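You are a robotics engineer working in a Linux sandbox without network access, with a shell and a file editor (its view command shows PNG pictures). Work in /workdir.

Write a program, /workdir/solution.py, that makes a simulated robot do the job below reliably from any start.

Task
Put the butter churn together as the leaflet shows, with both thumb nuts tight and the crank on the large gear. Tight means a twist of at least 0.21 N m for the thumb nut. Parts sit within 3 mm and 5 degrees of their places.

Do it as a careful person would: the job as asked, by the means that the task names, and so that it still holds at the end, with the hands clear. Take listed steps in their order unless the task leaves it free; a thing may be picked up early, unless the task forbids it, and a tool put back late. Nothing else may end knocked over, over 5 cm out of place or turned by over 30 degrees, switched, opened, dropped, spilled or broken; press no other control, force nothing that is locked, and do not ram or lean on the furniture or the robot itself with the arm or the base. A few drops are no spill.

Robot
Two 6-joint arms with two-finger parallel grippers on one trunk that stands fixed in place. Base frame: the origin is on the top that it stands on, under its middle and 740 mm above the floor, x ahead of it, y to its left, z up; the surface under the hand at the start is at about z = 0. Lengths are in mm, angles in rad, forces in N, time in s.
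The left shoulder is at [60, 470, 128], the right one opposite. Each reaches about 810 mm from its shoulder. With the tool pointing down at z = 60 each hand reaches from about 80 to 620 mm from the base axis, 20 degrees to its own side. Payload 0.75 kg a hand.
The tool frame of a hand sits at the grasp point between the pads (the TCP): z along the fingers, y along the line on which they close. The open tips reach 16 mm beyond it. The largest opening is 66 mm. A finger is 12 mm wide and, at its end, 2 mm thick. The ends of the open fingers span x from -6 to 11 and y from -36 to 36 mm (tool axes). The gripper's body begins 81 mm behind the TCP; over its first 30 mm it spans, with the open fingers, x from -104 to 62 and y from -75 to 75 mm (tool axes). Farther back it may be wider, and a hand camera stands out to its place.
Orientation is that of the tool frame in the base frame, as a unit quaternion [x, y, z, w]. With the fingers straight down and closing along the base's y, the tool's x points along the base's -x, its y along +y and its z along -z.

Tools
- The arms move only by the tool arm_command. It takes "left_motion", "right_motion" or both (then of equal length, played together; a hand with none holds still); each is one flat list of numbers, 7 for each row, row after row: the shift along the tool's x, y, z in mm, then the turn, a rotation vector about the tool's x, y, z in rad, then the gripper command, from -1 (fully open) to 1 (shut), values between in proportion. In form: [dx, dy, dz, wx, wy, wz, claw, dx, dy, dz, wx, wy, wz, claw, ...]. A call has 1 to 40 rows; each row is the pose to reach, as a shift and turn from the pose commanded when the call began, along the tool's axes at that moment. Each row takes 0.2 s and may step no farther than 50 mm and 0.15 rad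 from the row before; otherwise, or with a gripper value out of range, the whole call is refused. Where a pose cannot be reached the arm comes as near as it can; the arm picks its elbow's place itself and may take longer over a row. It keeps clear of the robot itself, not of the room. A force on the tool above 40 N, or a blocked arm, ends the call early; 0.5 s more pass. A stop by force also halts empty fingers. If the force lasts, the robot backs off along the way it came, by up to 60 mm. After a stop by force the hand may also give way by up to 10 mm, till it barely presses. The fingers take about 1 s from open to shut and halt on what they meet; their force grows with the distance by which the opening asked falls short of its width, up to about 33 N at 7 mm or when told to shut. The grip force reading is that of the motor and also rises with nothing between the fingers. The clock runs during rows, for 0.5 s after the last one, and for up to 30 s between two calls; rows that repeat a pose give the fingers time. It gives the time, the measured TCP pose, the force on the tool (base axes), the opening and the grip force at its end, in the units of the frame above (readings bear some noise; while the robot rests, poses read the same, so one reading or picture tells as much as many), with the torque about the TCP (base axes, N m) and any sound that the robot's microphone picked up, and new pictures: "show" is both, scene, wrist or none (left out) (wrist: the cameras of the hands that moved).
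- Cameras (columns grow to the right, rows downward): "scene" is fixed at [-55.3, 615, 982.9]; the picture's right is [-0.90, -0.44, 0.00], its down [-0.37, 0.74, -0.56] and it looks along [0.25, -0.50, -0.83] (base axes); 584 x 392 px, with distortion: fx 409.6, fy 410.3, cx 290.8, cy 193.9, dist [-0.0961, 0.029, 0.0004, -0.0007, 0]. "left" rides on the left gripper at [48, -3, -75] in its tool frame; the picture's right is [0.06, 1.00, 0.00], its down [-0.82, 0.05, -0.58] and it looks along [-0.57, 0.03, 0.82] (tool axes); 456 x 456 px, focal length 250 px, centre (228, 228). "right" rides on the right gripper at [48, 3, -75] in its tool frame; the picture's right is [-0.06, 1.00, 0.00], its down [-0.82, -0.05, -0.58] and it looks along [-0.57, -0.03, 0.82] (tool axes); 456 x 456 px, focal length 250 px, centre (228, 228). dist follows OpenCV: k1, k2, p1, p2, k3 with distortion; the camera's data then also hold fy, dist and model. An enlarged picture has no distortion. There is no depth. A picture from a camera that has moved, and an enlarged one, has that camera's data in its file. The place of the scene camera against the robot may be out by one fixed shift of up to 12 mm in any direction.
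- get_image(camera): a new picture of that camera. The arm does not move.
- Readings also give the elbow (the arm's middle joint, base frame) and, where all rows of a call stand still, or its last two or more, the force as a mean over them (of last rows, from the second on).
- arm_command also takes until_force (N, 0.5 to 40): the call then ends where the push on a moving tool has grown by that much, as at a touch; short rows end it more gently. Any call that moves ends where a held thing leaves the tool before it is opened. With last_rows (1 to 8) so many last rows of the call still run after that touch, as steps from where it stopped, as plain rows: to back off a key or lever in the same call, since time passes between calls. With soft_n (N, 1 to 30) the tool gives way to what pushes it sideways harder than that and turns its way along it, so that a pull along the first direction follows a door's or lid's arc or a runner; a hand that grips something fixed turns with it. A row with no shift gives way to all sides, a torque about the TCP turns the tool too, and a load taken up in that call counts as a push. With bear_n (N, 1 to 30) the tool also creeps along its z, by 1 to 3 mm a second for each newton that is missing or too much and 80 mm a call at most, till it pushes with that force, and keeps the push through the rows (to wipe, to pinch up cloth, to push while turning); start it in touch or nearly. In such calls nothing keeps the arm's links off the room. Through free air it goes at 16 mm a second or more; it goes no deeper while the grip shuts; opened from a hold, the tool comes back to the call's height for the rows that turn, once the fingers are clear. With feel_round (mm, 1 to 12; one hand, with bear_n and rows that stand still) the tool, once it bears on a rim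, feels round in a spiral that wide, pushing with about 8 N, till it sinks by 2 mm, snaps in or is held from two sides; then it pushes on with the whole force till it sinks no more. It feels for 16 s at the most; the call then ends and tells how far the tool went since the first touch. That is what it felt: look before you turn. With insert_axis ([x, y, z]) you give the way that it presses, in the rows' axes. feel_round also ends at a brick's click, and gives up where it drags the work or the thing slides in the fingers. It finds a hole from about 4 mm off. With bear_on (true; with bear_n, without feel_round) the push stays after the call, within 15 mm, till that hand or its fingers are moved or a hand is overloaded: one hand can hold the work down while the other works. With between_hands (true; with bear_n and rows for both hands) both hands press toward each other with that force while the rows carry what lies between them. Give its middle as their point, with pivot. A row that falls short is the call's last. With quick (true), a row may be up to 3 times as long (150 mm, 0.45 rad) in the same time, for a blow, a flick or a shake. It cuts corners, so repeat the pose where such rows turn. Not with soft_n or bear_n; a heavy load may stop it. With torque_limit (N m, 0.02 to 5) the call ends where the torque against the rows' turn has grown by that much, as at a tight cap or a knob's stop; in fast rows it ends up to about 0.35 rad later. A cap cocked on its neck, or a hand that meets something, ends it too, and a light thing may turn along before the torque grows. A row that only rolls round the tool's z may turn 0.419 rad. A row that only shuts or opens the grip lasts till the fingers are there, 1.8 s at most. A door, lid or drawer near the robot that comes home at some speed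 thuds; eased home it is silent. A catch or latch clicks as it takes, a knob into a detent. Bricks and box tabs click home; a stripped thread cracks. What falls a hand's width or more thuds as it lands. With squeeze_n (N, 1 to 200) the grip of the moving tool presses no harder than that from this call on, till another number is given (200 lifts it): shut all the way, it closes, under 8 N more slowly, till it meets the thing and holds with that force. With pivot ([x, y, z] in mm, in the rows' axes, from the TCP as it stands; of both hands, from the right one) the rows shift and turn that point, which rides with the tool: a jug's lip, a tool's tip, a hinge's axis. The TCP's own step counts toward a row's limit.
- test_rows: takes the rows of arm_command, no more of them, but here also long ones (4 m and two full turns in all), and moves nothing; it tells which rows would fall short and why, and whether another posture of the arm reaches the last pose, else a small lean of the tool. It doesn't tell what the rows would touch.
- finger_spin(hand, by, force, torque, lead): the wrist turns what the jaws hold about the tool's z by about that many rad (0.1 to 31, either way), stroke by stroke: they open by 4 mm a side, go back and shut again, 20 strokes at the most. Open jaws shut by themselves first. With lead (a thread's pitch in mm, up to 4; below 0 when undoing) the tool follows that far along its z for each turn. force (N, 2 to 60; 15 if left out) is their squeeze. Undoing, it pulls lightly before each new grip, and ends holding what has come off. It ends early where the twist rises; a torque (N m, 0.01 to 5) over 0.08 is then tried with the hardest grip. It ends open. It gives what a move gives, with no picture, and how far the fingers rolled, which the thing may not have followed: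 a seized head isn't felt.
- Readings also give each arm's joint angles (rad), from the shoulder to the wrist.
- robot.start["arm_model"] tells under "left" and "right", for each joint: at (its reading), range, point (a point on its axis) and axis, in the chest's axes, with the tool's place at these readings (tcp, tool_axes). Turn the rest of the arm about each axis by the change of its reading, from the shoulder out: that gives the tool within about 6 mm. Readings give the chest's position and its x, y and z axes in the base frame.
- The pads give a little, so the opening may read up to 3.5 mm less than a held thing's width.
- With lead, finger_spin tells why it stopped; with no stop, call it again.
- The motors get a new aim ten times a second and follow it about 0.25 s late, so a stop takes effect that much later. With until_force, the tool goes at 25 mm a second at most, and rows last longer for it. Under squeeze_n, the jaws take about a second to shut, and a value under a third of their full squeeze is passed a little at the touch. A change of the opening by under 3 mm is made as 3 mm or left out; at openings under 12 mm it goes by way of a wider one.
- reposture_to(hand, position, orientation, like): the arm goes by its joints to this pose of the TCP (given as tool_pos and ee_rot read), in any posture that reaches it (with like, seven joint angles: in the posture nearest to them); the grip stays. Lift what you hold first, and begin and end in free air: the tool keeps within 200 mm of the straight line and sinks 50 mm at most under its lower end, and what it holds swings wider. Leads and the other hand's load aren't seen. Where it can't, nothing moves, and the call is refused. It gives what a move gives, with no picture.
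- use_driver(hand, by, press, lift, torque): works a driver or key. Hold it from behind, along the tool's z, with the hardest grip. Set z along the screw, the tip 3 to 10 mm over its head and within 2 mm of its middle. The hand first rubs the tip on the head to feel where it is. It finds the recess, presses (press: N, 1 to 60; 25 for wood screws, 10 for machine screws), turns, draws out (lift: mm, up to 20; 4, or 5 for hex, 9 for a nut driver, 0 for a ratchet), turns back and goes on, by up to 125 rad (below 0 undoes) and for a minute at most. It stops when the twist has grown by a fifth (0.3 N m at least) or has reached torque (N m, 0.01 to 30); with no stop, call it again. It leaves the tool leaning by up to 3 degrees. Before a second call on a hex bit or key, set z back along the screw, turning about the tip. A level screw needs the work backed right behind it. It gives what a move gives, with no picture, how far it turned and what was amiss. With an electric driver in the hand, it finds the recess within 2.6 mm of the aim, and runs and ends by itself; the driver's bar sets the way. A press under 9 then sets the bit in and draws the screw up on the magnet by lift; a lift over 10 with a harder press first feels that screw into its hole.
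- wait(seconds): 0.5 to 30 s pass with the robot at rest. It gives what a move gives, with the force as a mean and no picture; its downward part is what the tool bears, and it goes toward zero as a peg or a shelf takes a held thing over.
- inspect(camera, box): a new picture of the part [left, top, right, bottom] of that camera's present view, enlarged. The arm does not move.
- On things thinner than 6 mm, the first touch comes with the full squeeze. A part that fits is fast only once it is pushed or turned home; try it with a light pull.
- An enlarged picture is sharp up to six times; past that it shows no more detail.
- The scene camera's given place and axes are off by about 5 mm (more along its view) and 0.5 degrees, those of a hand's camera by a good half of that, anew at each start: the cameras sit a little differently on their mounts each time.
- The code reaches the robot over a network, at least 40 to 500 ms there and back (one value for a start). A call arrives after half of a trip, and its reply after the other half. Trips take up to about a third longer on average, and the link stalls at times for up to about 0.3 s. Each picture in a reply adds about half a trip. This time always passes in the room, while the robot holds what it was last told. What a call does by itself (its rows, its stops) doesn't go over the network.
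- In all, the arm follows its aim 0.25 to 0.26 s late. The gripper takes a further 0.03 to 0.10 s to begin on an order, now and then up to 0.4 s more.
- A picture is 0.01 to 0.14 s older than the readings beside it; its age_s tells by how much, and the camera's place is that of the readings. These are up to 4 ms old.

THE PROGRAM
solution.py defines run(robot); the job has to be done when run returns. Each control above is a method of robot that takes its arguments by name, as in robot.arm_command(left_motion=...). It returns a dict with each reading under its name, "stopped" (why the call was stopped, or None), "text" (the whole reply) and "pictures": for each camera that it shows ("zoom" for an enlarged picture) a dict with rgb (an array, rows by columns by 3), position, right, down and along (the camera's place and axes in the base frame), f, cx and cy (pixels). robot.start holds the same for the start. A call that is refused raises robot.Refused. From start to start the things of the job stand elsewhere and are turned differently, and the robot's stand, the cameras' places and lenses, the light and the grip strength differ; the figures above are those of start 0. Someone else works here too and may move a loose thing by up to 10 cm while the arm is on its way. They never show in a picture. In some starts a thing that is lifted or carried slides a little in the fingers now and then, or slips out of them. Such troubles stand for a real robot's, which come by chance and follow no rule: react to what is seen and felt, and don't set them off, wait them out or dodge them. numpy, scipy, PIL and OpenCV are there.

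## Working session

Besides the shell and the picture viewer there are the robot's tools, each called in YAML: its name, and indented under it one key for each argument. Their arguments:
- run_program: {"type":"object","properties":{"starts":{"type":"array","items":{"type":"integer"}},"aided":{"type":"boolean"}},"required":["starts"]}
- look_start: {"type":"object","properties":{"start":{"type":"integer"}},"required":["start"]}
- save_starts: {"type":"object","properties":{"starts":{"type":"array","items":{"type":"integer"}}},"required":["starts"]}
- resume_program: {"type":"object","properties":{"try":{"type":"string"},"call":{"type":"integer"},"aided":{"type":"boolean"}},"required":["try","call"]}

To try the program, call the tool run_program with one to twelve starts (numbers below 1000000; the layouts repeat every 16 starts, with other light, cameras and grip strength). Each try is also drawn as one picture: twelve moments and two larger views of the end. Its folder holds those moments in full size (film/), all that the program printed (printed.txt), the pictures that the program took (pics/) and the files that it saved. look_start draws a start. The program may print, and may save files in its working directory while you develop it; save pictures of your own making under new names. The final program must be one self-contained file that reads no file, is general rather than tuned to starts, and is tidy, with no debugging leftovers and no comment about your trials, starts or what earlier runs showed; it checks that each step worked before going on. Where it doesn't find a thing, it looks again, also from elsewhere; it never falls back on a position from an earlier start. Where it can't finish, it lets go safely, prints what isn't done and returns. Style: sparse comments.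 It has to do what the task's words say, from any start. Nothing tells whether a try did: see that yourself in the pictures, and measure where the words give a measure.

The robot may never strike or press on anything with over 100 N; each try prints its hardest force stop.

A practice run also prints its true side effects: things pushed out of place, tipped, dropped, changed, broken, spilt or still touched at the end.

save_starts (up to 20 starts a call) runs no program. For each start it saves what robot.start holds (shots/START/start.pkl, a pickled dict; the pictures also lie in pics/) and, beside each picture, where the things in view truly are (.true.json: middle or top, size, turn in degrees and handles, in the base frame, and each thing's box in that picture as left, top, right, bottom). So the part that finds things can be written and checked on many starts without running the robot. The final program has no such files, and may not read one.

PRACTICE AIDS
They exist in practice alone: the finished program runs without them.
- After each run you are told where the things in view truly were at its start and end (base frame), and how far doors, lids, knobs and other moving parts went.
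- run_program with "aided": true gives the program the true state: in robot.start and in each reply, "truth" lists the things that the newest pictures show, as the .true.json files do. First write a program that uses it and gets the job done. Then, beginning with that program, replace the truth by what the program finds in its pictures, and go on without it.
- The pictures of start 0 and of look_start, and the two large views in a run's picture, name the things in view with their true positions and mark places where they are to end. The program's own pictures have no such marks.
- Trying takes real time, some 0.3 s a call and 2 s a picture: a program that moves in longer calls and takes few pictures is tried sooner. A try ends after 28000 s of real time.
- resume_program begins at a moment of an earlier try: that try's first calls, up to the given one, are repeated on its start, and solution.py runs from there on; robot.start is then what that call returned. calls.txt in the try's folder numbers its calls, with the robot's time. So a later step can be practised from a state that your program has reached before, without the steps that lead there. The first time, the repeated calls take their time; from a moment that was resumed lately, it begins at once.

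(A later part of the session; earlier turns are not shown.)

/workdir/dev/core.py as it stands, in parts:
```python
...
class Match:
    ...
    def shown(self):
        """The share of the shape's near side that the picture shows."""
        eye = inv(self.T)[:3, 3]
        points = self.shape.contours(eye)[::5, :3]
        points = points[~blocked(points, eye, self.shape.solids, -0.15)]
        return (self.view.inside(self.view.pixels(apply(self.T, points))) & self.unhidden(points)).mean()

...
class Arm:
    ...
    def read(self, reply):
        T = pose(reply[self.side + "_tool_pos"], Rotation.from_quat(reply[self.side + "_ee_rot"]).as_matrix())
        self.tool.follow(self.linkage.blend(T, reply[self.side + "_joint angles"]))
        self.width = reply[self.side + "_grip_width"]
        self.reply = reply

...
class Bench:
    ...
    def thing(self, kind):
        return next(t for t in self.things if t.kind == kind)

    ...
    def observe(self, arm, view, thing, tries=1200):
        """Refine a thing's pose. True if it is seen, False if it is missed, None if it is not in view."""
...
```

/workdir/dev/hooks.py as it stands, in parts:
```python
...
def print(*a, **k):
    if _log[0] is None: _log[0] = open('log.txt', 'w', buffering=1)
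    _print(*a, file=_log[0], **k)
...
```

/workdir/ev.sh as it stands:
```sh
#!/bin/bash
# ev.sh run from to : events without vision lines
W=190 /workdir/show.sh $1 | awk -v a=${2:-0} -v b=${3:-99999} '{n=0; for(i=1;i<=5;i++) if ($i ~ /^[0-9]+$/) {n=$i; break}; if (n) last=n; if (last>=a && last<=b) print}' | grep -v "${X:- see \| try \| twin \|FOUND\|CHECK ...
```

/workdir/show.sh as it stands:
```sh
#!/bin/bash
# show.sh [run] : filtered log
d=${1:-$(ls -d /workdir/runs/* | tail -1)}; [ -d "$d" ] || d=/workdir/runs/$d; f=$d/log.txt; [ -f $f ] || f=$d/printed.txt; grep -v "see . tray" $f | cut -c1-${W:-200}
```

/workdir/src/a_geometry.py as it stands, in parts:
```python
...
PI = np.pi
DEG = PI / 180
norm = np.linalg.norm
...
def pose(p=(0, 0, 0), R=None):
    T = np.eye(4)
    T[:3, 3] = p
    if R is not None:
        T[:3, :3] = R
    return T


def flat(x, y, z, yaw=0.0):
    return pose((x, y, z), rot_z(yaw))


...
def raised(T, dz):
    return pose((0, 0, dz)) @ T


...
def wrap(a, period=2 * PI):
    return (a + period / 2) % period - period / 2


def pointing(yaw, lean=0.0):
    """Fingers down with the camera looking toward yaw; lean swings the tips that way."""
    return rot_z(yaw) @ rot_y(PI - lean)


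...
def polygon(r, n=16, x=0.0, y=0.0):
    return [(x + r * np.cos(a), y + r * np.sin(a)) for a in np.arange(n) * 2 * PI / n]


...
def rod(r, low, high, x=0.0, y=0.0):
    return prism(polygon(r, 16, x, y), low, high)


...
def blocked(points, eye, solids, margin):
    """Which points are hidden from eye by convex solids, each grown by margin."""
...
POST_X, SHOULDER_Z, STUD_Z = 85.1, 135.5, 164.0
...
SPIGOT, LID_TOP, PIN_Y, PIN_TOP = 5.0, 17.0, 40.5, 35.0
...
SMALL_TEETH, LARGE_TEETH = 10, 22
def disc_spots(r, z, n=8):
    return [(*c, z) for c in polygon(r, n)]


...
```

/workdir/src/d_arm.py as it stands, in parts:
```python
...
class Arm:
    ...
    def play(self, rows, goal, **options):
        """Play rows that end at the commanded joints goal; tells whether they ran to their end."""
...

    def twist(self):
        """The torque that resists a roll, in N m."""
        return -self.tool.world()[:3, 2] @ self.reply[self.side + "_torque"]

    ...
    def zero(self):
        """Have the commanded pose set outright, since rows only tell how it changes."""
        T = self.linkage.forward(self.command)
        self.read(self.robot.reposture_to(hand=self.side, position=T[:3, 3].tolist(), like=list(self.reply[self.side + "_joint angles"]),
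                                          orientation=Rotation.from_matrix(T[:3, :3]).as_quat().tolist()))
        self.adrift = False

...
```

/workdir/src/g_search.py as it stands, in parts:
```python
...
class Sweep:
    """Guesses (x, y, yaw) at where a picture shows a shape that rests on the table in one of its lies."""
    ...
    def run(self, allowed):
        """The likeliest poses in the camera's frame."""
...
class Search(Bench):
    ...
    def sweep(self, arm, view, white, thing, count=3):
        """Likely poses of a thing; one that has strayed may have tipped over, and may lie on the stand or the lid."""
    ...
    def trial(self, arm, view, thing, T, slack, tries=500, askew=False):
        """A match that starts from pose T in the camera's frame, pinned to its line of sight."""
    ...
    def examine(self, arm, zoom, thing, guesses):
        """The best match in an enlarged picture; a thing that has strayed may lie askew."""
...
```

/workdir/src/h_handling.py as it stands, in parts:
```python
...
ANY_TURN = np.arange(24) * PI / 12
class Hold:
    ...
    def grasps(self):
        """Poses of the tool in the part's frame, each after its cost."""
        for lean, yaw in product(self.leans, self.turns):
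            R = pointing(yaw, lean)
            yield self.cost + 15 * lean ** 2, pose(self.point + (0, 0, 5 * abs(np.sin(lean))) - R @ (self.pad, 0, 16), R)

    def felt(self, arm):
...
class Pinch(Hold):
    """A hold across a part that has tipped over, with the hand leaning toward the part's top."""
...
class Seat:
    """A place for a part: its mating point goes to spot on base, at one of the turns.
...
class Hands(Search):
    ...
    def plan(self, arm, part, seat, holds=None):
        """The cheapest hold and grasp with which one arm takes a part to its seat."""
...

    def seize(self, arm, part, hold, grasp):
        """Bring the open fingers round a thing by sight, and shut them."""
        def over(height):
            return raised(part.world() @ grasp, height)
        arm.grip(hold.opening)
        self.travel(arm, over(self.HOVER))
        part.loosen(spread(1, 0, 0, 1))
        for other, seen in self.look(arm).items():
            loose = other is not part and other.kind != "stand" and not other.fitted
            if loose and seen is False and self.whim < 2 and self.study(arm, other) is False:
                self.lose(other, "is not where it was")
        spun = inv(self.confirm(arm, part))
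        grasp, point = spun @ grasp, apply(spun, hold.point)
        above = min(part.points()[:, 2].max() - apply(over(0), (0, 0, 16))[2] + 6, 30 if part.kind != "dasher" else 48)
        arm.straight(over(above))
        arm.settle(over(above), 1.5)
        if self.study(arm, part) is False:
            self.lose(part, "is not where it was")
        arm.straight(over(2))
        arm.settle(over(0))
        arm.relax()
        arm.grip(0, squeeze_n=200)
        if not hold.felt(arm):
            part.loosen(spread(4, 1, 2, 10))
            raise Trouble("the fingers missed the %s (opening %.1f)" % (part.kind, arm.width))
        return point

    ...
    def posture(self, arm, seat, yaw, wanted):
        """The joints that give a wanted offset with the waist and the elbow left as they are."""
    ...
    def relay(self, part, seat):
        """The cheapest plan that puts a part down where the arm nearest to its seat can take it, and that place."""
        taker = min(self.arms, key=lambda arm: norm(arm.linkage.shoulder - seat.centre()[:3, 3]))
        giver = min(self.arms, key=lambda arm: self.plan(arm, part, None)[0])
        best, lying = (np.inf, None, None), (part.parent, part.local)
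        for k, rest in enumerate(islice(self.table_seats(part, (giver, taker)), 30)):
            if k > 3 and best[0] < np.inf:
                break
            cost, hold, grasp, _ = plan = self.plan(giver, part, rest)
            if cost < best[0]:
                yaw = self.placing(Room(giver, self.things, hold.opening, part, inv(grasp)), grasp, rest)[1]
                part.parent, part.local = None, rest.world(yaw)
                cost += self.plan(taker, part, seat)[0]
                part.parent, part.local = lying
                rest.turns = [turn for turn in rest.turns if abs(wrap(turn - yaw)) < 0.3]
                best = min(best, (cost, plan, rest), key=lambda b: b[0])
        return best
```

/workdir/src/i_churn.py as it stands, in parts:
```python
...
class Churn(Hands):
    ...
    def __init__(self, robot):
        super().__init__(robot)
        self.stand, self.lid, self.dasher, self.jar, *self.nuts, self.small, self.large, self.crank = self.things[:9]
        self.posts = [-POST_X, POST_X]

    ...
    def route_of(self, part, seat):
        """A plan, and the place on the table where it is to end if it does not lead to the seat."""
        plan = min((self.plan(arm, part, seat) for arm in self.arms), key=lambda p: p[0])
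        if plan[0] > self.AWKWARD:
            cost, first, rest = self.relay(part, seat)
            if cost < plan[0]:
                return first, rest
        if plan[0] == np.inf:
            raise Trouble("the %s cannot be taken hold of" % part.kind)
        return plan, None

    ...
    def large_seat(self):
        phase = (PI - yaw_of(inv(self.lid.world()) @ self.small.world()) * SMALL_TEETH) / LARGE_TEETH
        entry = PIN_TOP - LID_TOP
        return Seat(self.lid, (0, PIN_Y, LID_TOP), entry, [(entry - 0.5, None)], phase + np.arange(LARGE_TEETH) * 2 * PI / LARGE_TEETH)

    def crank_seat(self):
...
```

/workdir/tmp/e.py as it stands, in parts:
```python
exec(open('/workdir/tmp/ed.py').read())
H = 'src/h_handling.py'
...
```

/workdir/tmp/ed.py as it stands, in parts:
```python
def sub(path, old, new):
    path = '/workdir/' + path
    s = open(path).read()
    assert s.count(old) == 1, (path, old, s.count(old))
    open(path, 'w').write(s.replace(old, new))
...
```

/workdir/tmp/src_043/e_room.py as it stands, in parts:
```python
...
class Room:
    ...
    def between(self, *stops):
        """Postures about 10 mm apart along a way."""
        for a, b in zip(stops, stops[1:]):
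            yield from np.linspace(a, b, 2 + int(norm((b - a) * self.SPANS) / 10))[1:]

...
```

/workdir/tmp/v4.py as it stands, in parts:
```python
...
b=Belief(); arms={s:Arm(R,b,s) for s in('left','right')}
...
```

```bash
cd /workdir && awk 'length>120{print FILENAME":"FNR": "length}' src/*.py | wc -l; awk 'length>120{print FILENAME":"FNR": "$0}' src/*.py; cat src/*.py > tmp/all.py; python3 - <<'E'
import re,collections
s=open('/workdir/tmp/all.py').read()
c=collections.Counter(re.findall(r'[A-Za-z_][A-Za-z_0-9]*',s))
defs=set(re.findall(r'def (\w+)',s))|set(re.findall(r'\b([A-Z][A-Z_]+)\b',s))|set(re.findall(r'self\.(\w+)',s))
print([d for d in defs if c[d]==1])
E
python3 -m pyflakes tmp/all.py 2>&1 | head
```

```text
19
src/a_geometry.py:292:                  solids + [rod(8.7, 0, 18.5), rod(9.4, 0, 9.2)], {"yellow": disc_spots(7.3, 19) + disc_spots(10, 9.3)}, PI,
src/d_arm.py:59:         return all(self.play([(0, 0, 0, 0, 0, a - self.command[5]) for a in batch], np.r_[self.command[:5], batch[-1]], **options)
src/d_arm.py:136:         self.read(self.robot.reposture_to(hand=self.side, position=T[:3, 3].tolist(), like=list(self.reply[self.side + "_joint angles"]),
src/e_room.py:36:         gaps = [self.FAR, (corners[:, 2] - self.skirt).min() - self.floor, (self.back + 0.45 * corners[:, 2] - corners[:, 0]).min()]
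src/e_room.py:99:         trees, ceiling = [[[start]], [[goal]]], 60 + max(280, *(self.arm.linkage.forward(q)[2, 3] for q in (start, goal)))
src/g_search.py:12:         edges = edges[(abs(edges[:, 3:] @ lie[2, :3]) < 0.5 + 0.3 * tipped) & ~blocked(edges[:, :3], above, shape.solids, -0.15)]
src/g_search.py:113:                 found += Sweep(view, eye, thing.shape, raised(lie, level), masks, clear).run(allowed)[:1 if bearer else count]
src/g_search.py:155:             roughs.append(self.trial(arm, view, thing, T @ flat(0, 0, 0, turned - wrap(turned, shape.period or 1)), 2.5))
src/g_search.py:159:             if rough.shown() < least or rough.quality < (0.3 if small else 0.65) or any(norm(middle - p) < 20 for p in tried):
src/g_search.py:163:             match = self.examine(arm, zoom, thing, [rough.T] + (self.sweep(arm, zoom, white, thing, 2) if small else []))
src/h_handling.py:19:             yield self.cost + 15 * lean ** 2, pose(self.point + (0, 0, 5 * abs(np.sin(lean))) - R @ (self.pad, 0, 16), R)
src/h_handling.py:34:         super().__init__(*self.WAISTS[part.kind], ANY_TURN if self.tilt > 165 * DEG else [up], leans=(0, 12, 24, 32, 38))
src/h_handling.py:175:         seen = {t: self.observe(arm, view, t) for t in self.things if t is part or t.known and (t.fitted or t.kind == "stand")}
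src/h_handling.py:196:         levers = np.array([0, 0, 0, 200, 200, np.hypot(0.5 * arm.held.shape.radius, norm((arm.held.local @ seat.mate)[:2, 3]))])
src/h_handling.py:213:         path = np.array([self.posture(arm, seat, yaw, now + (*aside, 0, 0)) for aside in polygon(radius, 10) + [(radius, 0), (0, 0)]])
src/h_handling.py:315:             roomy = [all((points @ hull[:, :2].T + hull[:, 2]).min(0).max() > 18 for hull in hulls) for points in outlines]
src/h_handling.py:346:         cost, hold, grasp, arm = min((self.plan(arm, part, None, [Pinch(part)]) for arm in self.arms), key=lambda p: p[0])
src/i_churn.py:104:         return Seat(self.stand, (post, 0, self.NUT_START), STUD_Z - self.NUT_START, [(STUD_Z - self.NUT_START - 1, None)])
src/i_churn.py:114:         return Seat(self.lid, (0, PIN_Y, LID_TOP), entry, [(entry - 0.5, None)], phase + np.arange(LARGE_TEETH) * 2 * PI / LARGE_TEETH)
['INTER_CUBIC', 'BORDER_REPLICATE', 'CC_STAT_AREA', 'MORPH_OPEN']
python3.13: No module named pyflakes
```

```bash
cd /workdir && cat > tmp/e1.py <<'E'
exec(open('tmp/ed.py').read())
sub('src/a_geometry.py', '''                 solids + [rod(8.7, 0, 18.5), rod(9.4, 0, 9.2)], {"yellow": disc_spots(7.3, 19) + disc_spots(10, 9.3)}, PI,
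''', '''                 solids + [rod(8.7, 0, 18.5), rod(9.4, 0, 9.2)],
                 {"yellow": disc_spots(7.3, 19) + disc_spots(10, 9.3)}, PI,
''')
between('src/d_arm.py', "        return all(self.play([(0, 0, 0, 0, 0, a -", "    def twist(self):", '''        for batch in np.array_split(marks, 1 + len(marks) // 40):
            rows = [(0, 0, 0, 0, 0, mark - self.command[5]) for mark in batch]
            if not self.play(rows, np.r_[self.command[:5], batch[-1]], **options):
                return False
        return True

''')
between('src/d_arm.py', "        self.read(self.robot.reposture_to(", "        self.adrift = False", '''        self.read(self.robot.reposture_to(hand=self.side, position=T[:3, 3].tolist(),
                                          orientation=Rotation.from_matrix(T[:3, :3]).as_quat().tolist(),
                                          like=list(self.reply[self.side + "_joint angles"])))
''')
sub('src/e_room.py', '''self.floor, (self.back + 0.45''', '''self.floor,
                (self.back + 0.45''')
sub('src/e_room.py', '''        trees, ceiling = [[[start]], [[goal]]], 60 + max(''', '''        trees = [[[start]], [[goal]]]
        ceiling = 60 + max(''')
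sub('src/g_search.py', '''        edges = edges[(abs(edges[:, 3:] @ lie[2, :3]) < 0.5 + 0.3 * tipped) & ~blocked(edges[:, :3], above, shape.solids, -0.15)]
''', '''        level = abs(edges[:, 3:] @ lie[2, :3]) < 0.5 + 0.3 * tipped
        edges = edges[level & ~blocked(edges[:, :3], above, shape.solids, -0.15)]
''')
sub('src/g_search.py', '''                found += Sweep(view, eye, thing.shape, raised(lie, level), masks, clear).run(allowed)[:1 if bearer else count]
''', '''                poses = Sweep(view, eye, thing.shape, raised(lie, level), masks, clear).run(allowed)
                found += poses[:1 if bearer else count]
''')
sub('src/g_search.py', '''            roughs.append(self.trial(arm, view, thing, T @ flat(0, 0, 0, turned - wrap(turned, shape.period or 1)), 2.5))
''', '''            as_before = T @ flat(0, 0, 0, turned - wrap(turned, shape.period or 1))
            roughs.append(self.trial(arm, view, thing, as_before, 2.5))
''')
sub('src/g_search.py', '''            if rough.shown() < least or rough.quality < (0.3 if small else 0.65) or any(norm(middle - p) < 20 for p in tried):
''', '''            likely = rough.shown() >= least and rough.quality >= (0.3 if small else 0.65)
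            if not likely or any(norm(middle - p) < 20 for p in tried):
''')
sub('src/g_search.py', '''            match = self.examine(arm, zoom, thing, [rough.T] + (self.sweep(arm, zoom, white, thing, 2) if small else []))
''', '''            guesses = [rough.T] + (self.sweep(arm, zoom, white, thing, 2) if small else [])
            match = self.examine(arm, zoom, thing, guesses)
''')
sub('src/h_handling.py', '''            R = pointing(yaw, lean)
            yield self.cost + 15 * lean ** 2, pose(self.point + (0, 0, 5 * abs(np.sin(lean))) - R @ (self.pad, 0, 16), R)
''', '''            R, tips = pointing(yaw, lean), self.point + (0, 0, 5 * abs(np.sin(lean)))
            yield self.cost + 15 * lean ** 2, pose(tips - R @ (self.pad, 0, 16), R)
''')
sub('src/h_handling.py', '''        super().__init__(*self.WAISTS[part.kind], ANY_TURN if self.tilt > 165 * DEG else [up], leans=(0, 12, 24, 32, 38))
''', '''        turns = ANY_TURN if self.tilt > 165 * DEG else [up]
        super().__init__(*self.WAISTS[part.kind], turns, leans=(0, 12, 24, 32, 38))
''')
sub('src/h_handling.py', '''        seen = {t: self.observe(arm, view, t) for t in self.things if t is part or t.known and (t.fitted or t.kind == "stand")}
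''', '''        work = [t for t in self.things if t is part or t.known and (t.fitted or t.kind == "stand")]
        seen = {t: self.observe(arm, view, t) for t in work}
''')
sub('src/h_handling.py', '''        levers = np.array([0, 0, 0, 200, 200, np.hypot(0.5 * arm.held.shape.radius, norm((arm.held.local @ seat.mate)[:2, 3]))])
''', '''        off_axis = norm((arm.held.local @ seat.mate)[:2, 3])
        levers = np.array([0, 0, 0, 200, 200, np.hypot(0.5 * arm.held.shape.radius, off_axis)])
''')
sub('src/h_handling.py', '''        path = np.array([self.posture(arm, seat, yaw, now + (*aside, 0, 0)) for aside in polygon(radius, 10) + [(radius, 0), (0, 0)]])
''', '''        circle = polygon(radius, 10) + [(radius, 0), (0, 0)]
        path = np.array([self.posture(arm, seat, yaw, now + (*aside, 0, 0)) for aside in circle])
''')
sub('src/h_handling.py', '''            roomy = [all((points @ hull[:, :2].T + hull[:, 2]).min(0).max() > 18 for hull in hulls) for points in outlines]
''', '''            roomy = [all((points @ h[:, :2].T + h[:, 2]).min(0).max() > 18 for h in hulls) for points in outlines]
''')
sub('src/h_handling.py', '''        cost, hold, grasp, arm = min((self.plan(arm, part, None, [Pinch(part)]) for arm in self.arms), key=lambda p: p[0])
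''', '''        cost, hold, grasp, arm = self.best_plan(part, None, [Pinch(part)])
''')
sub('src/h_handling.py', '''    def seize(self, arm, part, hold, grasp):''', '''    def best_plan(self, part, seat, holds=None):
        return min((self.plan(arm, part, seat, holds) for arm in self.arms), key=lambda plan: plan[0])

    def seize(self, arm, part, hold, grasp):''')
sub('src/h_handling.py', "giver = min(self.arms, key=lambda arm: self.plan(arm, part, None)[0])", "giver = self.best_plan(part, None)[3]")
sub('src/i_churn.py', "plan = min((self.plan(arm, part, seat) for arm in self.arms), key=lambda p: p[0])", "plan = self.best_plan(part, seat)")
sub('src/i_churn.py', '''        return Seat(self.stand, (post, 0, self.NUT_START), STUD_Z - self.NUT_START, [(STUD_Z - self.NUT_START - 1, None)])
''', '''        entry = STUD_Z - self.NUT_START
        return Seat(self.stand, (post, 0, self.NUT_START), entry, [(entry - 1, None)])
''')
sub('src/i_churn.py', '''        entry = PIN_TOP - LID_TOP
        return Seat(self.lid, (0, PIN_Y, LID_TOP), entry, [(entry - 0.5, None)], phase + np.arange(LARGE_TEETH) * 2 * PI / LARGE_TEETH)
''', '''        entry, meshing = PIN_TOP - LID_TOP, phase + np.arange(LARGE_TEETH) * 2 * PI / LARGE_TEETH
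        return Seat(self.lid, (0, PIN_Y, LID_TOP), entry, [(entry - 0.5, None)], meshing)
''')
E
python3 tmp/e1.py; awk 'length>120{print FILENAME":"FNR": "$0}' src/*.py; ./mk.sh dev/main.py
```

```text
(no output)
```

run_program:
  starts: [81,82,83,84,85,86,87,88,89,90,91,92]

```text
start 81: the program ran to its end; ended at 1141 s after 649 calls; force stops 0; side effects: none; picture: runs/049_start81/film.png
truly, at the start (base frame, mm): churn stand middle [262.0, 250.0, 82.0], turned 104.0 degrees; churn jar middle [347.0, 545.0, 64.0], turned 178.0 degrees; churn dasher middle [221.0, 639.0, 77.0], turned -75.0 degrees; churn lid middle [382.0, -124.0, 22.0], turned -91.0 degrees; small gear middle [290.0, -108.0, 14.0], turned -91.0 degrees; large gear middle [274.0, -30.0, 22.0], turned 89.0 degrees; churn crank middle [124.0, -154.0, 22.0], turned 165.0 degrees; thumb nut middle [247.0, 501.0, 12.0], turned -59.0 degrees; thumb nut middle [294.0, -188.0, 12.0], turned 89.0 degrees; napkin middle [276.0, -384.0, 18.0], its own corners [[254.0, -385.0, 1.0], [208.0, -457.0, 1.0], [303.0, -386.0, 1.0], [311.0, -260.0, 3.0]], 23% lying open; teal prep tray middle [290.0, 595.0, 6.0], turned -75.0 degrees; churn leaflet middle [563.0, 230.0, 133.0], turned -90.0 degrees; grey prep tray middle [320.0, -123.0, 6.0], turned -91.0 degrees
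truly, at the end (base frame, mm): churn stand middle [260.0, 251.0, 82.0], turned 104.0 degrees; churn jar middle [260.0, 250.0, 76.0], turned 119.0 degrees; churn dasher middle [261.0, 250.0, 95.0], turned -135.0 degrees; churn lid middle [261.0, 250.0, 148.0], turned -76.0 degrees; small gear middle [261.0, 250.0, 158.0], turned -44.0 degrees; large gear middle [300.0, 260.0, 166.0], turned 114.0 degrees; churn crank middle [311.0, 236.0, 191.0], turned -66.0 degrees; thumb nut middle [240.0, 333.0, 155.0], turned -80.0 degrees; thumb nut middle [281.0, 168.0, 155.0], turned 84.0 degrees; napkin middle [276.0, -384.0, 18.0], its own corners [[254.0, -385.0, 1.0], [208.0, -457.0, 1.0], [303.0, -386.0, 1.0], [311.0, -260.0, 3.0]], 23% lying open; teal prep tray middle [290.0, 595.0, 6.0], turned -75.0 degrees
DONE 649 calls, clock 1140.7 troubles ['the nut is not where it was']

start 82: the program ran to its end; ended at 1105 s after 607 calls; force stops 0; side effects: none; picture: runs/049_start82/film.png
truly, at the start (base frame, mm): churn stand middle [319.0, 0.0, 82.0], turned 30.0 degrees; churn jar middle [382.0, 262.0, 64.0], turned -106.0 degrees; churn dasher middle [296.0, 413.0, 77.0], turned 55.0 degrees; churn lid middle [430.0, -290.0, 22.0], turned -90.0 degrees; small gear middle [338.0, -275.0, 14.0], turned -90.0 degrees; large gear middle [283.0, -201.0, 22.0], turned -26.0 degrees; churn crank middle [164.0, -254.0, 22.0], turned 84.0 degrees; thumb nut middle [470.0, 382.0, 12.0], turned 5.0 degrees; thumb nut middle [335.0, -397.0, 12.0], turned 103.0 degrees; churn leaflet middle [613.0, 30.0, 133.0], turned -90.0 degrees; grey prep tray middle [368.0, -290.0, 6.0], turned -90.0 degrees; teal prep tray middle [344.0, 330.0, 6.0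], turned -106.0 degrees
truly, at the end (base frame, mm): churn stand middle [318.0, 8.0, 82.0], turned 36.0 degrees; churn jar middle [318.0, 7.0, 76.0], turned -148.0 degrees; churn dasher middle [319.0, 8.0, 95.0], turned -9.0 degrees; churn lid middle [319.0, 9.0, 148.0], turned -145.0 degrees; small gear middle [319.0, 8.0, 158.0], turned -98.0 degrees; large gear middle [342.0, -25.0, 166.0], turned -59.0 degrees; churn crank middle [365.0, -11.0, 191.0], turned 31.0 degrees; thumb nut middle [387.0, 58.0, 155.0], turned 20.0 degrees; thumb nut middle [249.0, -41.0, 155.0], turned -161.0 degrees; napkin middle [326.0, -584.0, 18.0], its own corners [[304.0, -585.0, 1.0], [259.0, -657.0, 1.0], [353.0, -586.0, 1.0], [361.0, -460.0, 3.0]], 23% lying open; teal prep tray middle [344.0, 330.0, 6.0], turned -106.0 degrees; grey prep tray middle [368.0, -290.0, 6.0], turned -90.0 degrees
DONE 607 calls, clock 1105.1 troubles ['the dasher is not where it was']

start 83: the program ran to its end; ended at 1045 s after 642 calls; force stops 0; side effects: none; picture: runs/049_start83/film.png
truly, at the start (base frame, mm): churn stand middle [299.0, 58.0, 82.0], turned 95.0 degrees; churn jar middle [305.0, 278.0, 64.0], turned -149.0 degrees; churn dasher middle [236.0, 405.0, 77.0], turned -86.0 degrees; churn lid middle [380.0, -290.0, 22.0], turned -90.0 degrees; small gear middle [288.0, -300.0, 14.0], turned -13.0 degrees; large gear middle [248.0, -215.0, 22.0], turned -90.0 degrees; churn crank middle [134.0, -249.0, 22.0], turned 136.0 degrees; thumb nut middle [379.0, 412.0, 12.0], turned -132.0 degrees; thumb nut middle [293.0, -355.0, 12.0], turned 90.0 degrees; churn leaflet middle [559.0, 22.0, 133.0], turned -90.0 degrees; grey prep tray middle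 [318.0, -290.0, 6.0], turned -90.0 degrees; teal prep tray middle [295.0, 348.0, 6.0], turned -86.0 degrees
truly, at the end (base frame, mm): churn stand middle [298.0, 57.0, 82.0], turned 95.0 degrees; churn jar middle [298.0, 55.0, 76.0], turned -165.0 degrees; churn dasher middle [298.0, 57.0, 95.0], turned -75.0 degrees; churn lid middle [298.0, 56.0, 148.0], turned -85.0 degrees; small gear middle [298.0, 57.0, 158.0], turned -76.0 degrees; large gear middle [339.0, 59.0, 166.0], turned -163.0 degrees; churn crank middle [313.0, 52.0, 191.0], turned -163.0 degrees; thumb nut middle [291.0, 141.0, 155.0], turned 91.0 degrees; thumb nut middle [304.0, -28.0, 155.0], turned 166.0 degrees; napkin middle [276.0, -584.0, 18.0], its own corners [[254.0, -585.0, 1.0], [209.0, -657.0, 1.0], [303.0, -586.0, 1.0], [311.0, -460.0, 3.0]], 23% lying open; teal prep tray middle [295.0, 348.0, 6.0], turned -86.0 degrees; grey prep tray middle [318.0, -290.0, 6.0], turned -90.0 degrees
DONE 642 calls, clock 1044.8 troubles ['the dasher is not where it was']

start 84: the program ran to its end; ended at 907 s after 579 calls; force stops 0; side effects: none; picture: runs/049_start84/film.png
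truly, at the start (base frame, mm): churn stand middle [348.0, -50.0, 82.0], turned 172.0 degrees; churn jar middle [389.0, 273.0, 64.0], turned -77.0 degrees; churn dasher middle [302.0, 406.0, 77.0], turned -164.0 degrees; churn lid middle [428.0, -329.0, 22.0], turned -92.0 degrees; small gear middle [336.0, -310.0, 14.0], turned -92.0 degrees; large gear middle [299.0, -249.0, 22.0], turned -92.0 degrees; churn crank middle [152.0, -343.0, 22.0], turned 56.0 degrees; thumb nut middle [404.0, 409.0, 12.0], turned 8.0 degrees; thumb nut middle [329.0, -371.0, 12.0], turned -169.0 degrees; churn leaflet middle [613.0, -20.0, 133.0], turned -90.0 degrees; grey prep tray middle [366.0, -326.0, 6.0], turned -92.0 degrees; teal prep tray middle [371.0, 342.0, 6.0], turned -85.0 degrees
truly, at the end (base frame, mm): churn stand middle [345.0, -68.0, 82.0], turned 164.0 degrees; churn jar middle [345.0, -68.0, 76.0], turned -180.0 degrees; churn dasher middle [345.0, -68.0, 95.0], turned 59.0 degrees; churn lid middle [345.0, -67.0, 148.0], turned 164.0 degrees; small gear middle [345.0, -68.0, 158.0], turned -31.0 degrees; large gear middle [334.0, -106.0, 166.0], turned -50.0 degrees; churn crank middle [317.0, -86.0, 191.0], turned 130.0 degrees; thumb nut middle [263.0, -45.0, 155.0], turned -21.0 degrees; thumb nut middle [427.0, -91.0, 155.0], turned -170.0 degrees; napkin middle [326.0, -634.0, 18.0], its own corners [[304.0, -635.0, 1.0], [259.0, -707.0, 1.0], [353.0, -636.0, 1.0], [361.0, -510.0, 3.0]], 23% lying open; teal prep tray middle [371.0, 342.0, 6.0], turned -85.0 degrees; grey prep tray middle [366.0, -326.0, 6.0], turned -92.0 degrees
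DONE 579 calls, clock 906.5 troubles []

start 85: the program ran to its end; ended at 971 s after 627 calls; force stops 0; side effects: none; picture: runs/049_start85/film.png
truly, at the start (base frame, mm): churn stand middle [311.0, -128.0, 82.0], turned -25.0 degrees; churn jar middle [449.0, 235.0, 64.0], turned -87.0 degrees; churn dasher middle [361.0, 368.0, 77.0], turned 127.0 degrees; churn lid middle [435.0, -381.0, 22.0], turned -91.0 degrees; small gear middle [343.0, -364.0, 14.0], turned -91.0 degrees; large gear middle [305.0, -304.0, 22.0], turned -91.0 degrees; churn crank middle [153.0, -357.0, 22.0], turned -81.0 degrees; thumb nut middle [359.0, 260.0, 12.0], turned 61.0 degrees; thumb nut middle [347.0, -444.0, 12.0], turned 89.0 degrees; teal prep tray middle [392.0, 287.0, 6.0], turned -87.0 degrees; grey prep tray middle [373.0, -380.0, 6.0], turned -91.0 degrees; napkin middle [326.0, -684.0, 18.0], its own corners [[304.0, -685.0, 1.0], [259.0, -757.0, 1.0], [353.0, -686.0, 1.0], [361.0, -560.0, 3.0]], 23% lying open
truly, at the end (base frame, mm): churn stand middle [308.0, -135.0, 82.0], turned -27.0 degrees; churn jar middle [309.0, -136.0, 76.0], turned -50.0 degrees; churn dasher middle [308.0, -134.0, 95.0], turned 77.0 degrees; churn lid middle [308.0, -135.0, 148.0], turned 153.0 degrees; small gear middle [308.0, -134.0, 158.0], turned -13.0 degrees; large gear middle [290.0, -171.0, 166.0], turned -41.0 degrees; churn crank middle [307.0, -151.0, 191.0], turned 49.0 degrees; thumb nut middle [232.0, -97.0, 155.0], turned -74.0 degrees; thumb nut middle [384.0, -173.0, 155.0], turned 45.0 degrees; grey prep tray middle [373.0, -380.0, 6.0], turned -91.0 degrees; napkin middle [326.0, -684.0, 18.0], its own corners [[304.0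, -685.0, 1.0], [259.0, -757.0, 1.0], [353.0, -686.0, 1.0], [361.0, -560.0, 3.0]], 23% lying open; teal prep tray middle [392.0, 287.0, 6.0], turned -87.0 degrees
DONE 627 calls, clock 970.9 troubles ['the dasher is not where it was']

start 86: the program ran to its end; ended at 1065 s after 615 calls; force stops 0; side effects: none; picture: runs/049_start86/film.png
truly, at the start (base frame, mm): churn stand middle [283.0, 36.0, 82.0], turned 136.0 degrees; churn jar middle [356.0, 330.0, 64.0], turned -96.0 degrees; churn dasher middle [236.0, 457.0, 77.0], turned -8.0 degrees; churn lid middle [380.0, -256.0, 22.0], turned -88.0 degrees; small gear middle [292.0, -260.0, 14.0], turned 13.0 degrees; large gear middle [261.0, -171.0, 22.0], turned -115.0 degrees; churn crank middle [235.0, -312.0, 26.0], turned -88.0 degrees; thumb nut middle [403.0, 439.0, 12.0], turned 169.0 degrees; thumb nut middle [282.0, -338.0, 12.0], turned -179.0 degrees; napkin middle [276.0, -584.0, 18.0], its own corners [[254.0, -585.0, 1.0], [208.0, -657.0, 1.0], [303.0, -586.0, 1.0], [311.0, -460.0, 3.0]], 23% lying open; grey prep tray middle [318.0, -259.0, 6.0], turned -88.0 degrees; teal prep tray middle [307.0, 390.0, 6.0], turned -96.0 degrees
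truly, at the end (base frame, mm): churn stand middle [283.0, 31.0, 82.0], turned 132.0 degrees; churn jar middle [283.0, 30.0, 76.0], turned -134.0 degrees; churn dasher middle [284.0, 32.0, 95.0], turned -52.0 degrees; churn lid middle [284.0, 32.0, 148.0], turned -48.0 degrees; small gear middle [284.0, 32.0, 158.0], turned -51.0 degrees; large gear middle [314.0, 59.0, 166.0], turned -169.0 degrees; churn crank middle [319.0, 33.0, 191.0], turned -79.0 degrees; thumb nut middle [226.0, 95.0, 155.0], turned 99.0 degrees; thumb nut middle [339.0, -32.0, 155.0], turned -158.0 degrees; napkin middle [276.0, -584.0, 18.0], its own corners [[254.0, -585.0, 1.0], [208.0, -657.0, 1.0], [303.0, -586.0, 1.0], [311.0, -460.0, 3.0]], 23% lying open; teal prep tray middle [307.0, 390.0, 6.0], turned -96.0 degrees; grey prep tray middle [318.0, -259.0, 6.0], turned -88.0 degrees
DONE 615 calls, clock 1065.1 troubles ['the dasher is not where it was']

start 87: the program ran to its end; ended at 1285 s after 724 calls; force stops 0; side effects: none; picture: runs/049_start87/film.png
truly, at the start (base frame, mm): churn stand middle [293.0, 128.0, 82.0], turned 177.0 degrees; churn jar middle [239.0, 361.0, 64.0], turned 170.0 degrees; churn dasher middle [371.0, 382.0, 77.0], turned -45.0 degrees; churn lid middle [382.0, -249.0, 22.0], turned -92.0 degrees; small gear middle [290.0, -231.0, 14.0], turned -92.0 degrees; large gear middle [285.0, -158.0, 22.0], turned 174.0 degrees; churn crank middle [218.0, -200.0, 26.0], turned -104.0 degrees; thumb nut middle [281.0, 485.0, 12.0], turned 60.0 degrees; thumb nut middle [292.0, -311.0, 12.0], turned 88.0 degrees; grey prep tray middle [320.0, -247.0, 6.0], turned -92.0 degrees; churn leaflet middle [563.0, 80.0, 133.0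], turned -90.0 degrees; teal prep tray middle [310.0, 422.0, 6.0], turned -97.0 degrees; napkin middle [276.0, -534.0, 18.0], its own corners [[254.0, -535.0, 1.0], [208.0, -607.0, 1.0], [303.0, -536.0, 1.0], [311.0, -410.0, 3.0]], 23% lying open
truly, at the end (base frame, mm): churn stand middle [292.0, 132.0, 82.0], turned 176.0 degrees; churn jar middle [292.0, 132.0, 76.0], turned 150.0 degrees; churn dasher middle [291.0, 132.0, 95.0], turned -49.0 degrees; churn lid middle [291.0, 132.0, 148.0], turned 176.0 degrees; small gear middle [292.0, 132.0, 158.0], turned -140.0 degrees; large gear middle [288.0, 92.0, 166.0], turned -81.0 degrees; churn crank middle [292.0, 66.0, 191.0], turned -81.0 degrees; thumb nut middle [207.0, 138.0, 155.0], turned -38.0 degrees; thumb nut middle [376.0, 126.0, 155.0], turned -19.0 degrees; napkin middle [276.0, -534.0, 18.0], its own corners [[254.0, -535.0, 1.0], [208.0, -607.0, 1.0], [303.0, -536.0, 1.0], [311.0, -410.0, 3.0]], 23% lying open; teal prep tray middle [310.0, 422.0, 6.0], turned -97.0 degrees; grey prep tray middle [319.0, -247.0, 6.0], turned -92.0 degrees
DONE 724 calls, clock 1284.5 troubles ['the right arm was stopped: stopped in row 5 (right hand): th']

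start 88: the program ran to its end; ended at 1173 s after 684 calls; force stops 0; side effects: none; picture: runs/049_start88/film.png
truly, at the start (base frame, mm): churn stand middle [408.0, -63.0, 82.0], turned -76.0 degrees; churn jar middle [406.0, 306.0, 64.0], turned -65.0 degrees; churn dasher middle [249.0, 379.0, 77.0], turned -85.0 degrees; churn lid middle [430.0, -340.0, 22.0], turned -90.0 degrees; small gear middle [334.0, -398.0, 14.0], turned 14.0 degrees; large gear middle [298.0, -265.0, 22.0], turned -90.0 degrees; churn crank middle [277.0, -402.0, 26.0], turned 81.0 degrees; thumb nut middle [307.0, 277.0, 12.0], turned 42.0 degrees; thumb nut middle [343.0, -448.0, 12.0], turned 106.0 degrees; grey prep tray middle [368.0, -340.0, 6.0], turned -90.0 degrees; teal prep tray middle [333.0, 333.0, 6.0], turned -65.0 degrees; napkin middle [326.0, -634.0, 18.0], its own corners [[304.0, -635.0, 1.0], [259.0, -707.0, 1.0], [353.0, -636.0, 1.0], [361.0, -510.0, 3.0]], 23% lying open
truly, at the end (base frame, mm): churn stand middle [401.0, -41.0, 82.0], turned -71.0 degrees; churn jar middle [403.0, -40.0, 76.0], turned -171.0 degrees; churn dasher middle [402.0, -41.0, 95.0], turned 139.0 degrees; churn lid middle [402.0, -42.0, 148.0], turned -71.0 degrees; small gear middle [402.0, -41.0, 158.0], turned 48.0 degrees; large gear middle [440.0, -28.0, 166.0], turned -19.0 degrees; churn crank middle [432.0, -53.0, 191.0], turned -109.0 degrees; thumb nut middle [374.0, 40.0, 155.0], turned 60.0 degrees; thumb nut middle [428.0, -121.0, 155.0], turned -134.0 degrees; napkin middle [326.0, -634.0, 18.0], its own corners [[304.0, -635.0, 1.0], [259.0, -707.0, 1.0], [353.0, -636.0, 1.0], [361.0, -510.0, 3.0]], 23% lying open; teal prep tray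 middle [333.0, 333.0, 6.0], turned -65.0 degrees; grey prep tray middle [368.0, -340.0, 6.0], turned -90.0 degrees
DONE 684 calls, clock 1172.8 troubles []

start 89: the program ran to its end; ended at 954 s after 574 calls; force stops 0; side effects: none; picture: runs/049_start89/film.png
truly, at the start (base frame, mm): churn stand middle [358.0, 29.0, 82.0], turned 40.0 degrees; churn jar middle [428.0, 288.0, 64.0], turned -91.0 degrees; churn dasher middle [407.0, 419.0, 77.0], turned -148.0 degrees; churn lid middle [430.0, -340.0, 22.0], turned -90.0 degrees; small gear middle [338.0, -325.0, 14.0], turned -90.0 degrees; large gear middle [278.0, -257.0, 22.0], turned 103.0 degrees; churn crank middle [196.0, -346.0, 22.0], turned -73.0 degrees; thumb nut middle [342.0, 319.0, 12.0], turned -111.0 degrees; thumb nut middle [338.0, -390.0, 12.0], turned -174.0 degrees; grey prep tray middle [368.0, -340.0, 6.0], turned -90.0 degrees; churn leaflet middle [613.0, -20.0, 133.0], turned -90.0 degrees; teal prep tray middle [373.0, 344.0, 6.0], turned -91.0 degrees; napkin middle [326.0, -634.0, 18.0], its own corners [[304.0, -635.0, 1.0], [258.0, -707.0, 1.0], [353.0, -636.0, 1.0], [361.0, -510.0, 3.0]], 23% lying open
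truly, at the end (base frame, mm): churn stand middle [355.0, 28.0, 82.0], turned 42.0 degrees; churn jar middle [356.0, 27.0, 76.0], turned -149.0 degrees; churn dasher middle [355.0, 27.0, 95.0], turned 117.0 degrees; churn lid middle [355.0, 27.0, 148.0], turned -138.0 degrees; small gear middle [354.0, 27.0, 158.0], turned -153.0 degrees; large gear middle [382.0, -3.0, 166.0], turned 156.0 degrees; churn crank middle [393.0, 21.0, 191.0], turned 66.0 degrees; thumb nut middle [418.0, 85.0, 155.0], turned -140.0 degrees; thumb nut middle [292.0, -29.0, 155.0], turned -131.0 degrees; napkin middle [326.0, -634.0, 18.0], its own corners [[304.0, -635.0, 1.0], [258.0, -707.0, 1.0], [353.0, -636.0, 1.0], [361.0, -510.0, 3.0]], 23% lying open; grey prep tray middle [368.0, -340.0, 6.0], turned -90.0 degrees; teal prep tray middle [373.0, 344.0, 6.0], turned -91.0 degrees
DONE 574 calls, clock 954.3 troubles ['the right arm was stopped: stopped in row 7 (right hand): th']

start 90: the program ran to its end; ended at 1034 s after 651 calls; force stops 0; side effects: none; picture: runs/049_start90/film.png
truly, at the start (base frame, mm): churn stand middle [416.0, -24.0, 82.0], turned 97.0 degrees; churn jar middle [423.0, 295.0, 64.0], turned -90.0 degrees; churn dasher middle [292.0, 358.0, 77.0], turned -19.0 degrees; churn lid middle [431.0, -292.0, 22.0], turned -89.0 degrees; small gear middle [339.0, -279.0, 14.0], turned -89.0 degrees; large gear middle [298.0, -219.0, 22.0], turned -89.0 degrees; churn crank middle [185.0, -251.0, 22.0], turned 100.0 degrees; thumb nut middle [473.0, 403.0, 12.0], turned 160.0 degrees; thumb nut middle [345.0, -358.0, 12.0], turned 91.0 degrees; grey prep tray middle [369.0, -293.0, 6.0], turned -89.0 degrees; teal prep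 tray middle [368.0, 350.0, 6.0], turned -90.0 degrees; napkin middle [326.0, -584.0, 18.0], its own corners [[304.0, -585.0, 1.0], [258.0, -657.0, 1.0], [353.0, -586.0, 1.0], [361.0, -460.0, 3.0]], 23% lying open; churn leaflet middle [613.0, 30.0, 133.0], turned -90.0 degrees
truly, at the end (base frame, mm): churn stand middle [407.0, -22.0, 82.0], turned 97.0 degrees; churn jar middle [407.0, -23.0, 76.0], turned -145.0 degrees; churn dasher middle [407.0, -22.0, 95.0], turned -129.0 degrees; churn lid middle [407.0, -21.0, 148.0], turned -83.0 degrees; small gear middle [407.0, -22.0, 158.0], turned -39.0 degrees; large gear middle [447.0, -16.0, 166.0], turned -13.0 degrees; churn crank middle [441.0, -42.0, 191.0], turned -103.0 degrees; thumb nut middle [396.0, 63.0, 155.0], turned -9.0 degrees; thumb nut middle [417.0, -106.0, 155.0], turned 94.0 degrees; napkin middle [326.0, -584.0, 18.0], its own corners [[304.0, -585.0, 1.0], [258.0, -657.0, 1.0], [353.0, -586.0, 1.0], [361.0, -460.0, 3.0]], 23% lying open; teal prep tray middle [368.0, 350.0, 6.0], turned -90.0 degrees; grey prep tray middle [369.0, -293.0, 6.0], turned -89.0 degrees
DONE 651 calls, clock 1033.6 troubles []

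start 91: the program ran to its end; ended at 1194 s after 660 calls; force stops 0; side effects: none; picture: runs/049_start91/film.png
truly, at the start (base frame, mm): churn stand middle [415.0, -13.0, 82.0], turned 87.0 degrees; churn jar middle [407.0, 275.0, 64.0], turned -77.0 degrees; churn dasher middle [256.0, 375.0, 77.0], turned -179.0 degrees; churn lid middle [432.0, -349.0, 22.0], turned -92.0 degrees; small gear middle [337.0, -344.0, 14.0], turned 125.0 degrees; large gear middle [302.0, -270.0, 22.0], turned -92.0 degrees; churn crank middle [106.0, -318.0, 22.0], turned 127.0 degrees; thumb nut middle [393.0, 357.0, 12.0], turned -145.0 degrees; thumb nut middle [343.0, -412.0, 12.0], turned 88.0 degrees; grey prep tray middle [370.0, -347.0, 6.0], turned -92.0 degrees; teal prep tray middle [341.0, 316.0, 6.0], turned -77.0 degrees
truly, at the end (base frame, mm): churn stand middle [408.0, -11.0, 82.0], turned 85.0 degrees; churn jar middle [409.0, -11.0, 76.0], turned -157.0 degrees; churn dasher middle [406.0, -10.0, 95.0], turned 48.0 degrees; churn lid middle [407.0, -10.0, 148.0], turned -95.0 degrees; small gear middle [407.0, -10.0, 158.0], turned 138.0 degrees; large gear middle [447.0, -14.0, 166.0], turned -161.0 degrees; churn crank middle [422.0, -23.0, 191.0], turned -161.0 degrees; thumb nut middle [415.0, 74.0, 155.0], turned -144.0 degrees; thumb nut middle [400.0, -95.0, 155.0], turned 81.0 degrees; napkin middle [326.0, -634.0, 18.0], its own corners [[304.0, -635.0, 1.0], [258.0, -707.0, 1.0], [353.0, -636.0, 1.0], [361.0, -510.0, 3.0]], 23% lying open; grey prep tray middle [370.0, -347.0, 6.0], turned -92.0 degrees; teal prep tray middle [341.0, 316.0, 6.0], turned -77.0 degrees
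DONE 660 calls, clock 1193.4 troubles ['the right arm was stopped: stopped in row 7 (right hand): th']

start 92: the program ran to its end; ended at 1178 s after 655 calls; force stops 0; side effects: none; picture: runs/049_start92/film.png
truly, at the start (base frame, mm): churn stand middle [344.0, 42.0, 82.0], turned -53.0 degrees; churn jar middle [426.0, 279.0, 64.0], turned -86.0 degrees; churn dasher middle [295.0, 329.0, 77.0], turned -30.0 degrees; churn lid middle [427.0, -305.0, 22.0], turned -94.0 degrees; small gear middle [338.0, -313.0, 14.0], turned -92.0 degrees; large gear middle [303.0, -239.0, 22.0], turned -124.0 degrees; churn crank middle [195.0, -326.0, 22.0], turned -25.0 degrees; thumb nut middle [448.0, 399.0, 12.0], turned 116.0 degrees; thumb nut middle [336.0, -363.0, 12.0], turned 86.0 degrees; churn leaflet middle [613.0, 30.0, 133.0], turned -90.0 degrees; grey prep tray middle [366.0, -300.0, 6.0], turned -94.0 degrees; teal prep tray middle [367.0, 329.0, 6.0], turned -86.0 degrees; napkin middle [326.0, -584.0, 18.0], its own corners [[304.0, -585.0, 1.0], [259.0, -657.0, 1.0], [353.0, -586.0, 1.0], [361.0, -460.0, 3.0]], 23% lying open
truly, at the end (base frame, mm): churn stand middle [337.0, 25.0, 82.0], turned -62.0 degrees; churn jar middle [337.0, 24.0, 76.0], turned -110.0 degrees; churn dasher middle [337.0, 26.0, 95.0], turned -62.0 degrees; churn lid middle [336.0, 26.0, 148.0], turned -62.0 degrees; small gear middle [337.0, 26.0, 158.0], turned 28.0 degrees; large gear middle [372.0, 45.0, 166.0], turned -176.0 degrees; churn crank middle [374.0, 19.0, 191.0], turned -86.0 degrees; thumb nut middle [296.0, 100.0, 155.0], turned 130.0 degrees; thumb nut middle [377.0, -49.0, 155.0], turned 59.0 degrees; napkin middle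 [326.0, -584.0, 18.0], its own corners [[304.0, -585.0, 1.0], [259.0, -657.0, 1.0], [353.0, -586.0, 1.0], [361.0, -460.0, 3.0]], 23% lying open; teal prep tray middle [367.0, 329.0, 6.0], turned -86.0 degrees; grey prep tray middle [366.0, -300.0, 6.0], turned -94.0 degrees
DONE 655 calls, clock 1178.2 troubles ['the large gear is not where it was']
```

```bash
cd /workdir; for f in runs/044_*/log.txt runs/049_*/log.txt; do echo -n "${f:14:2} "; grep "\[sits\] .* \(jar\|dasher\|lid\) " $f | sed 's/.*\] [0-9]* //; s/ yaw.*//; s/True //' | tr '\n' ' '; echo; done; X=zzzz C=150 ./ev.sh 049_start91 95 260 | grep -v "see . \(nut\|small\|large\|crank\)" | awk '/put the dasher/{f=1} f' | head -120
```

```text
71 jar (-0.5 0.1 -0.4 | -0.1 0.1 dasher (1.0 -0.5 -1.5 | 0.3 -0.2 lid (0.4 0.2 0.4 | 0.2 -0.2 
72 jar (1.2 -0.0 -0.3 | -0.1 -0.0 dasher (-1.0 -0.3 -0.9 | 0.1 0.2 lid (-0.4 0.4 0.1 | 0.1 0.0 
73 jar (-0.7 0.0 -0.6 | 0.0 -0.1 dasher (0.8 -1.0 -0.6 | -0.3 -0.1 lid (-0.4 0.0 -0.2 | 0.1 -0.1 
74 jar (0.5 0.2 -0.9 | 0.1 0.0 dasher (-0.5 2.0 -1.0 | -0.1 0.2 lid (-0.7 0.9 -0.0 | 0.1 0.1 
75 jar (-0.1 -0.7 -0.3 | 0.1 -0.0 dasher (-0.6 1.9 -0.9 | -0.0 0.1 lid (-0.7 0.7 -0.1 | 0.2 0.1 
76 jar (0.6 0.6 -0.8 | -0.0 -0.0 dasher (0.5 0.3 -2.0 | 0.4 -0.1 lid (-0.4 0.3 -0.1 | 0.0 0.1 
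77 jar (0.7 -2.2 -0.7 | -0.3 0.3 dasher (1.5 -1.2 -1.1 | -0.0 -0.2 lid (1.0 0.1 0.1 | -0.1 -0.0 
78 jar (0.4 -0.4 -0.8 | 0.1 -0.0 dasher (-0.3 0.3 -1.9 | 0.0 -0.4 lid (0.1 0.5 -0.2 | -0.2 -0.1 
79 jar (1.0 0.7 0.1 | 0.1 -0.0 dasher (1.4 -1.8 -0.5 | 0.2 -0.1 lid (0.1 -1.1 0.5 | 0.3 -0.2 
80 jar (-0.0 -0.9 -0.3 | -0.2 0.0 dasher (-0.4 -0.3 -1.4 | -0.1 -0.4 lid (0.3 -0.5 -0.6 | -0.2 0.0 
81 jar (0.2 -0.3 -0.7 | 0.1 -0.1 dasher (0.7 -0.3 -1.8 | 0.3 0.2 lid (0.9 0.7 -0.2 | -0.1 -0.0 
82 jar (-0.6 -1.0 -0.5 | 0.2 -0.0 dasher (0.5 -2.0 0.2 | -0.0 0.5 lid (1.2 -0.3 -0.5 | 0.0 -0.1 
83 jar (1.7 0.5 -0.8 | -0.0 -0.3 dasher (0.0 0.6 -0.5 | 0.1 0.2 lid (0.2 0.3 -0.6 | -0.1 0.1 
84 jar (-0.1 -0.3 0.3 | -0.0 -0.1 dasher (-0.5 0.3 -1.3 | 0.3 0.1 lid (-0.2 0.2 -0.4 | 0.1 -0.0 
85 jar (0.9 -0.0 -0.1 | -0.1 -0.0 dasher (0.9 0.3 -0.8 | -0.0 0.2 lid (0.6 -0.0 -0.3 | 0.0 -0.2 
86 jar (0.4 -0.6 -0.6 | -0.0 -0.0 dasher (-1.5 0.8 -1.7 | 0.3 -0.3 lid (-0.3 0.7 -0.2 | -0.4 -0.0 
87 jar (0.8 -0.1 -0.7 | -0.0 0.1 dasher (0.4 0.4 -2.1 | 0.2 -0.3 lid (0.0 0.3 -0.3 | 0.1 -0.2 
88 jar False (-6.0 -2.2 3.5 | 4.5 1.7 jar (0.1 1.9 -0.6 | -0.1 -0.2 dasher (-1.0 0.4 -1.4 | -0.1 0.3 lid (0.6 0.4 -0.0 | -0.0 0.1 
89 jar (0.0 -1.4 -0.6 | 0.1 -0.0 dasher (0.2 1.0 -1.5 | -0.0 -0.4 lid (-0.3 -0.3 0.1 | 0.0 -0.1 
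90 jar (1.3 0.4 -0.4 | -0.1 0.1 dasher (0.2 1.3 -1.4 | 0.0 0.3 lid (0.4 0.5 -0.0 | 0.2 -0.0 
91 jar (-0.4 1.1 -0.6 | 0.0 0.0 dasher (-0.8 1.5 -0.9 | -0.2 -0.2 lid (0.3 -0.4 -0.5 | 0.1 0.1 
92 jar (1.3 -0.1 -0.4 | -0.1 -0.0 dasher (0.7 -0.2 -2.0 | 0.4 0.1 lid (0.1 -0.1 -0.4 | 0.0 0.1 
```

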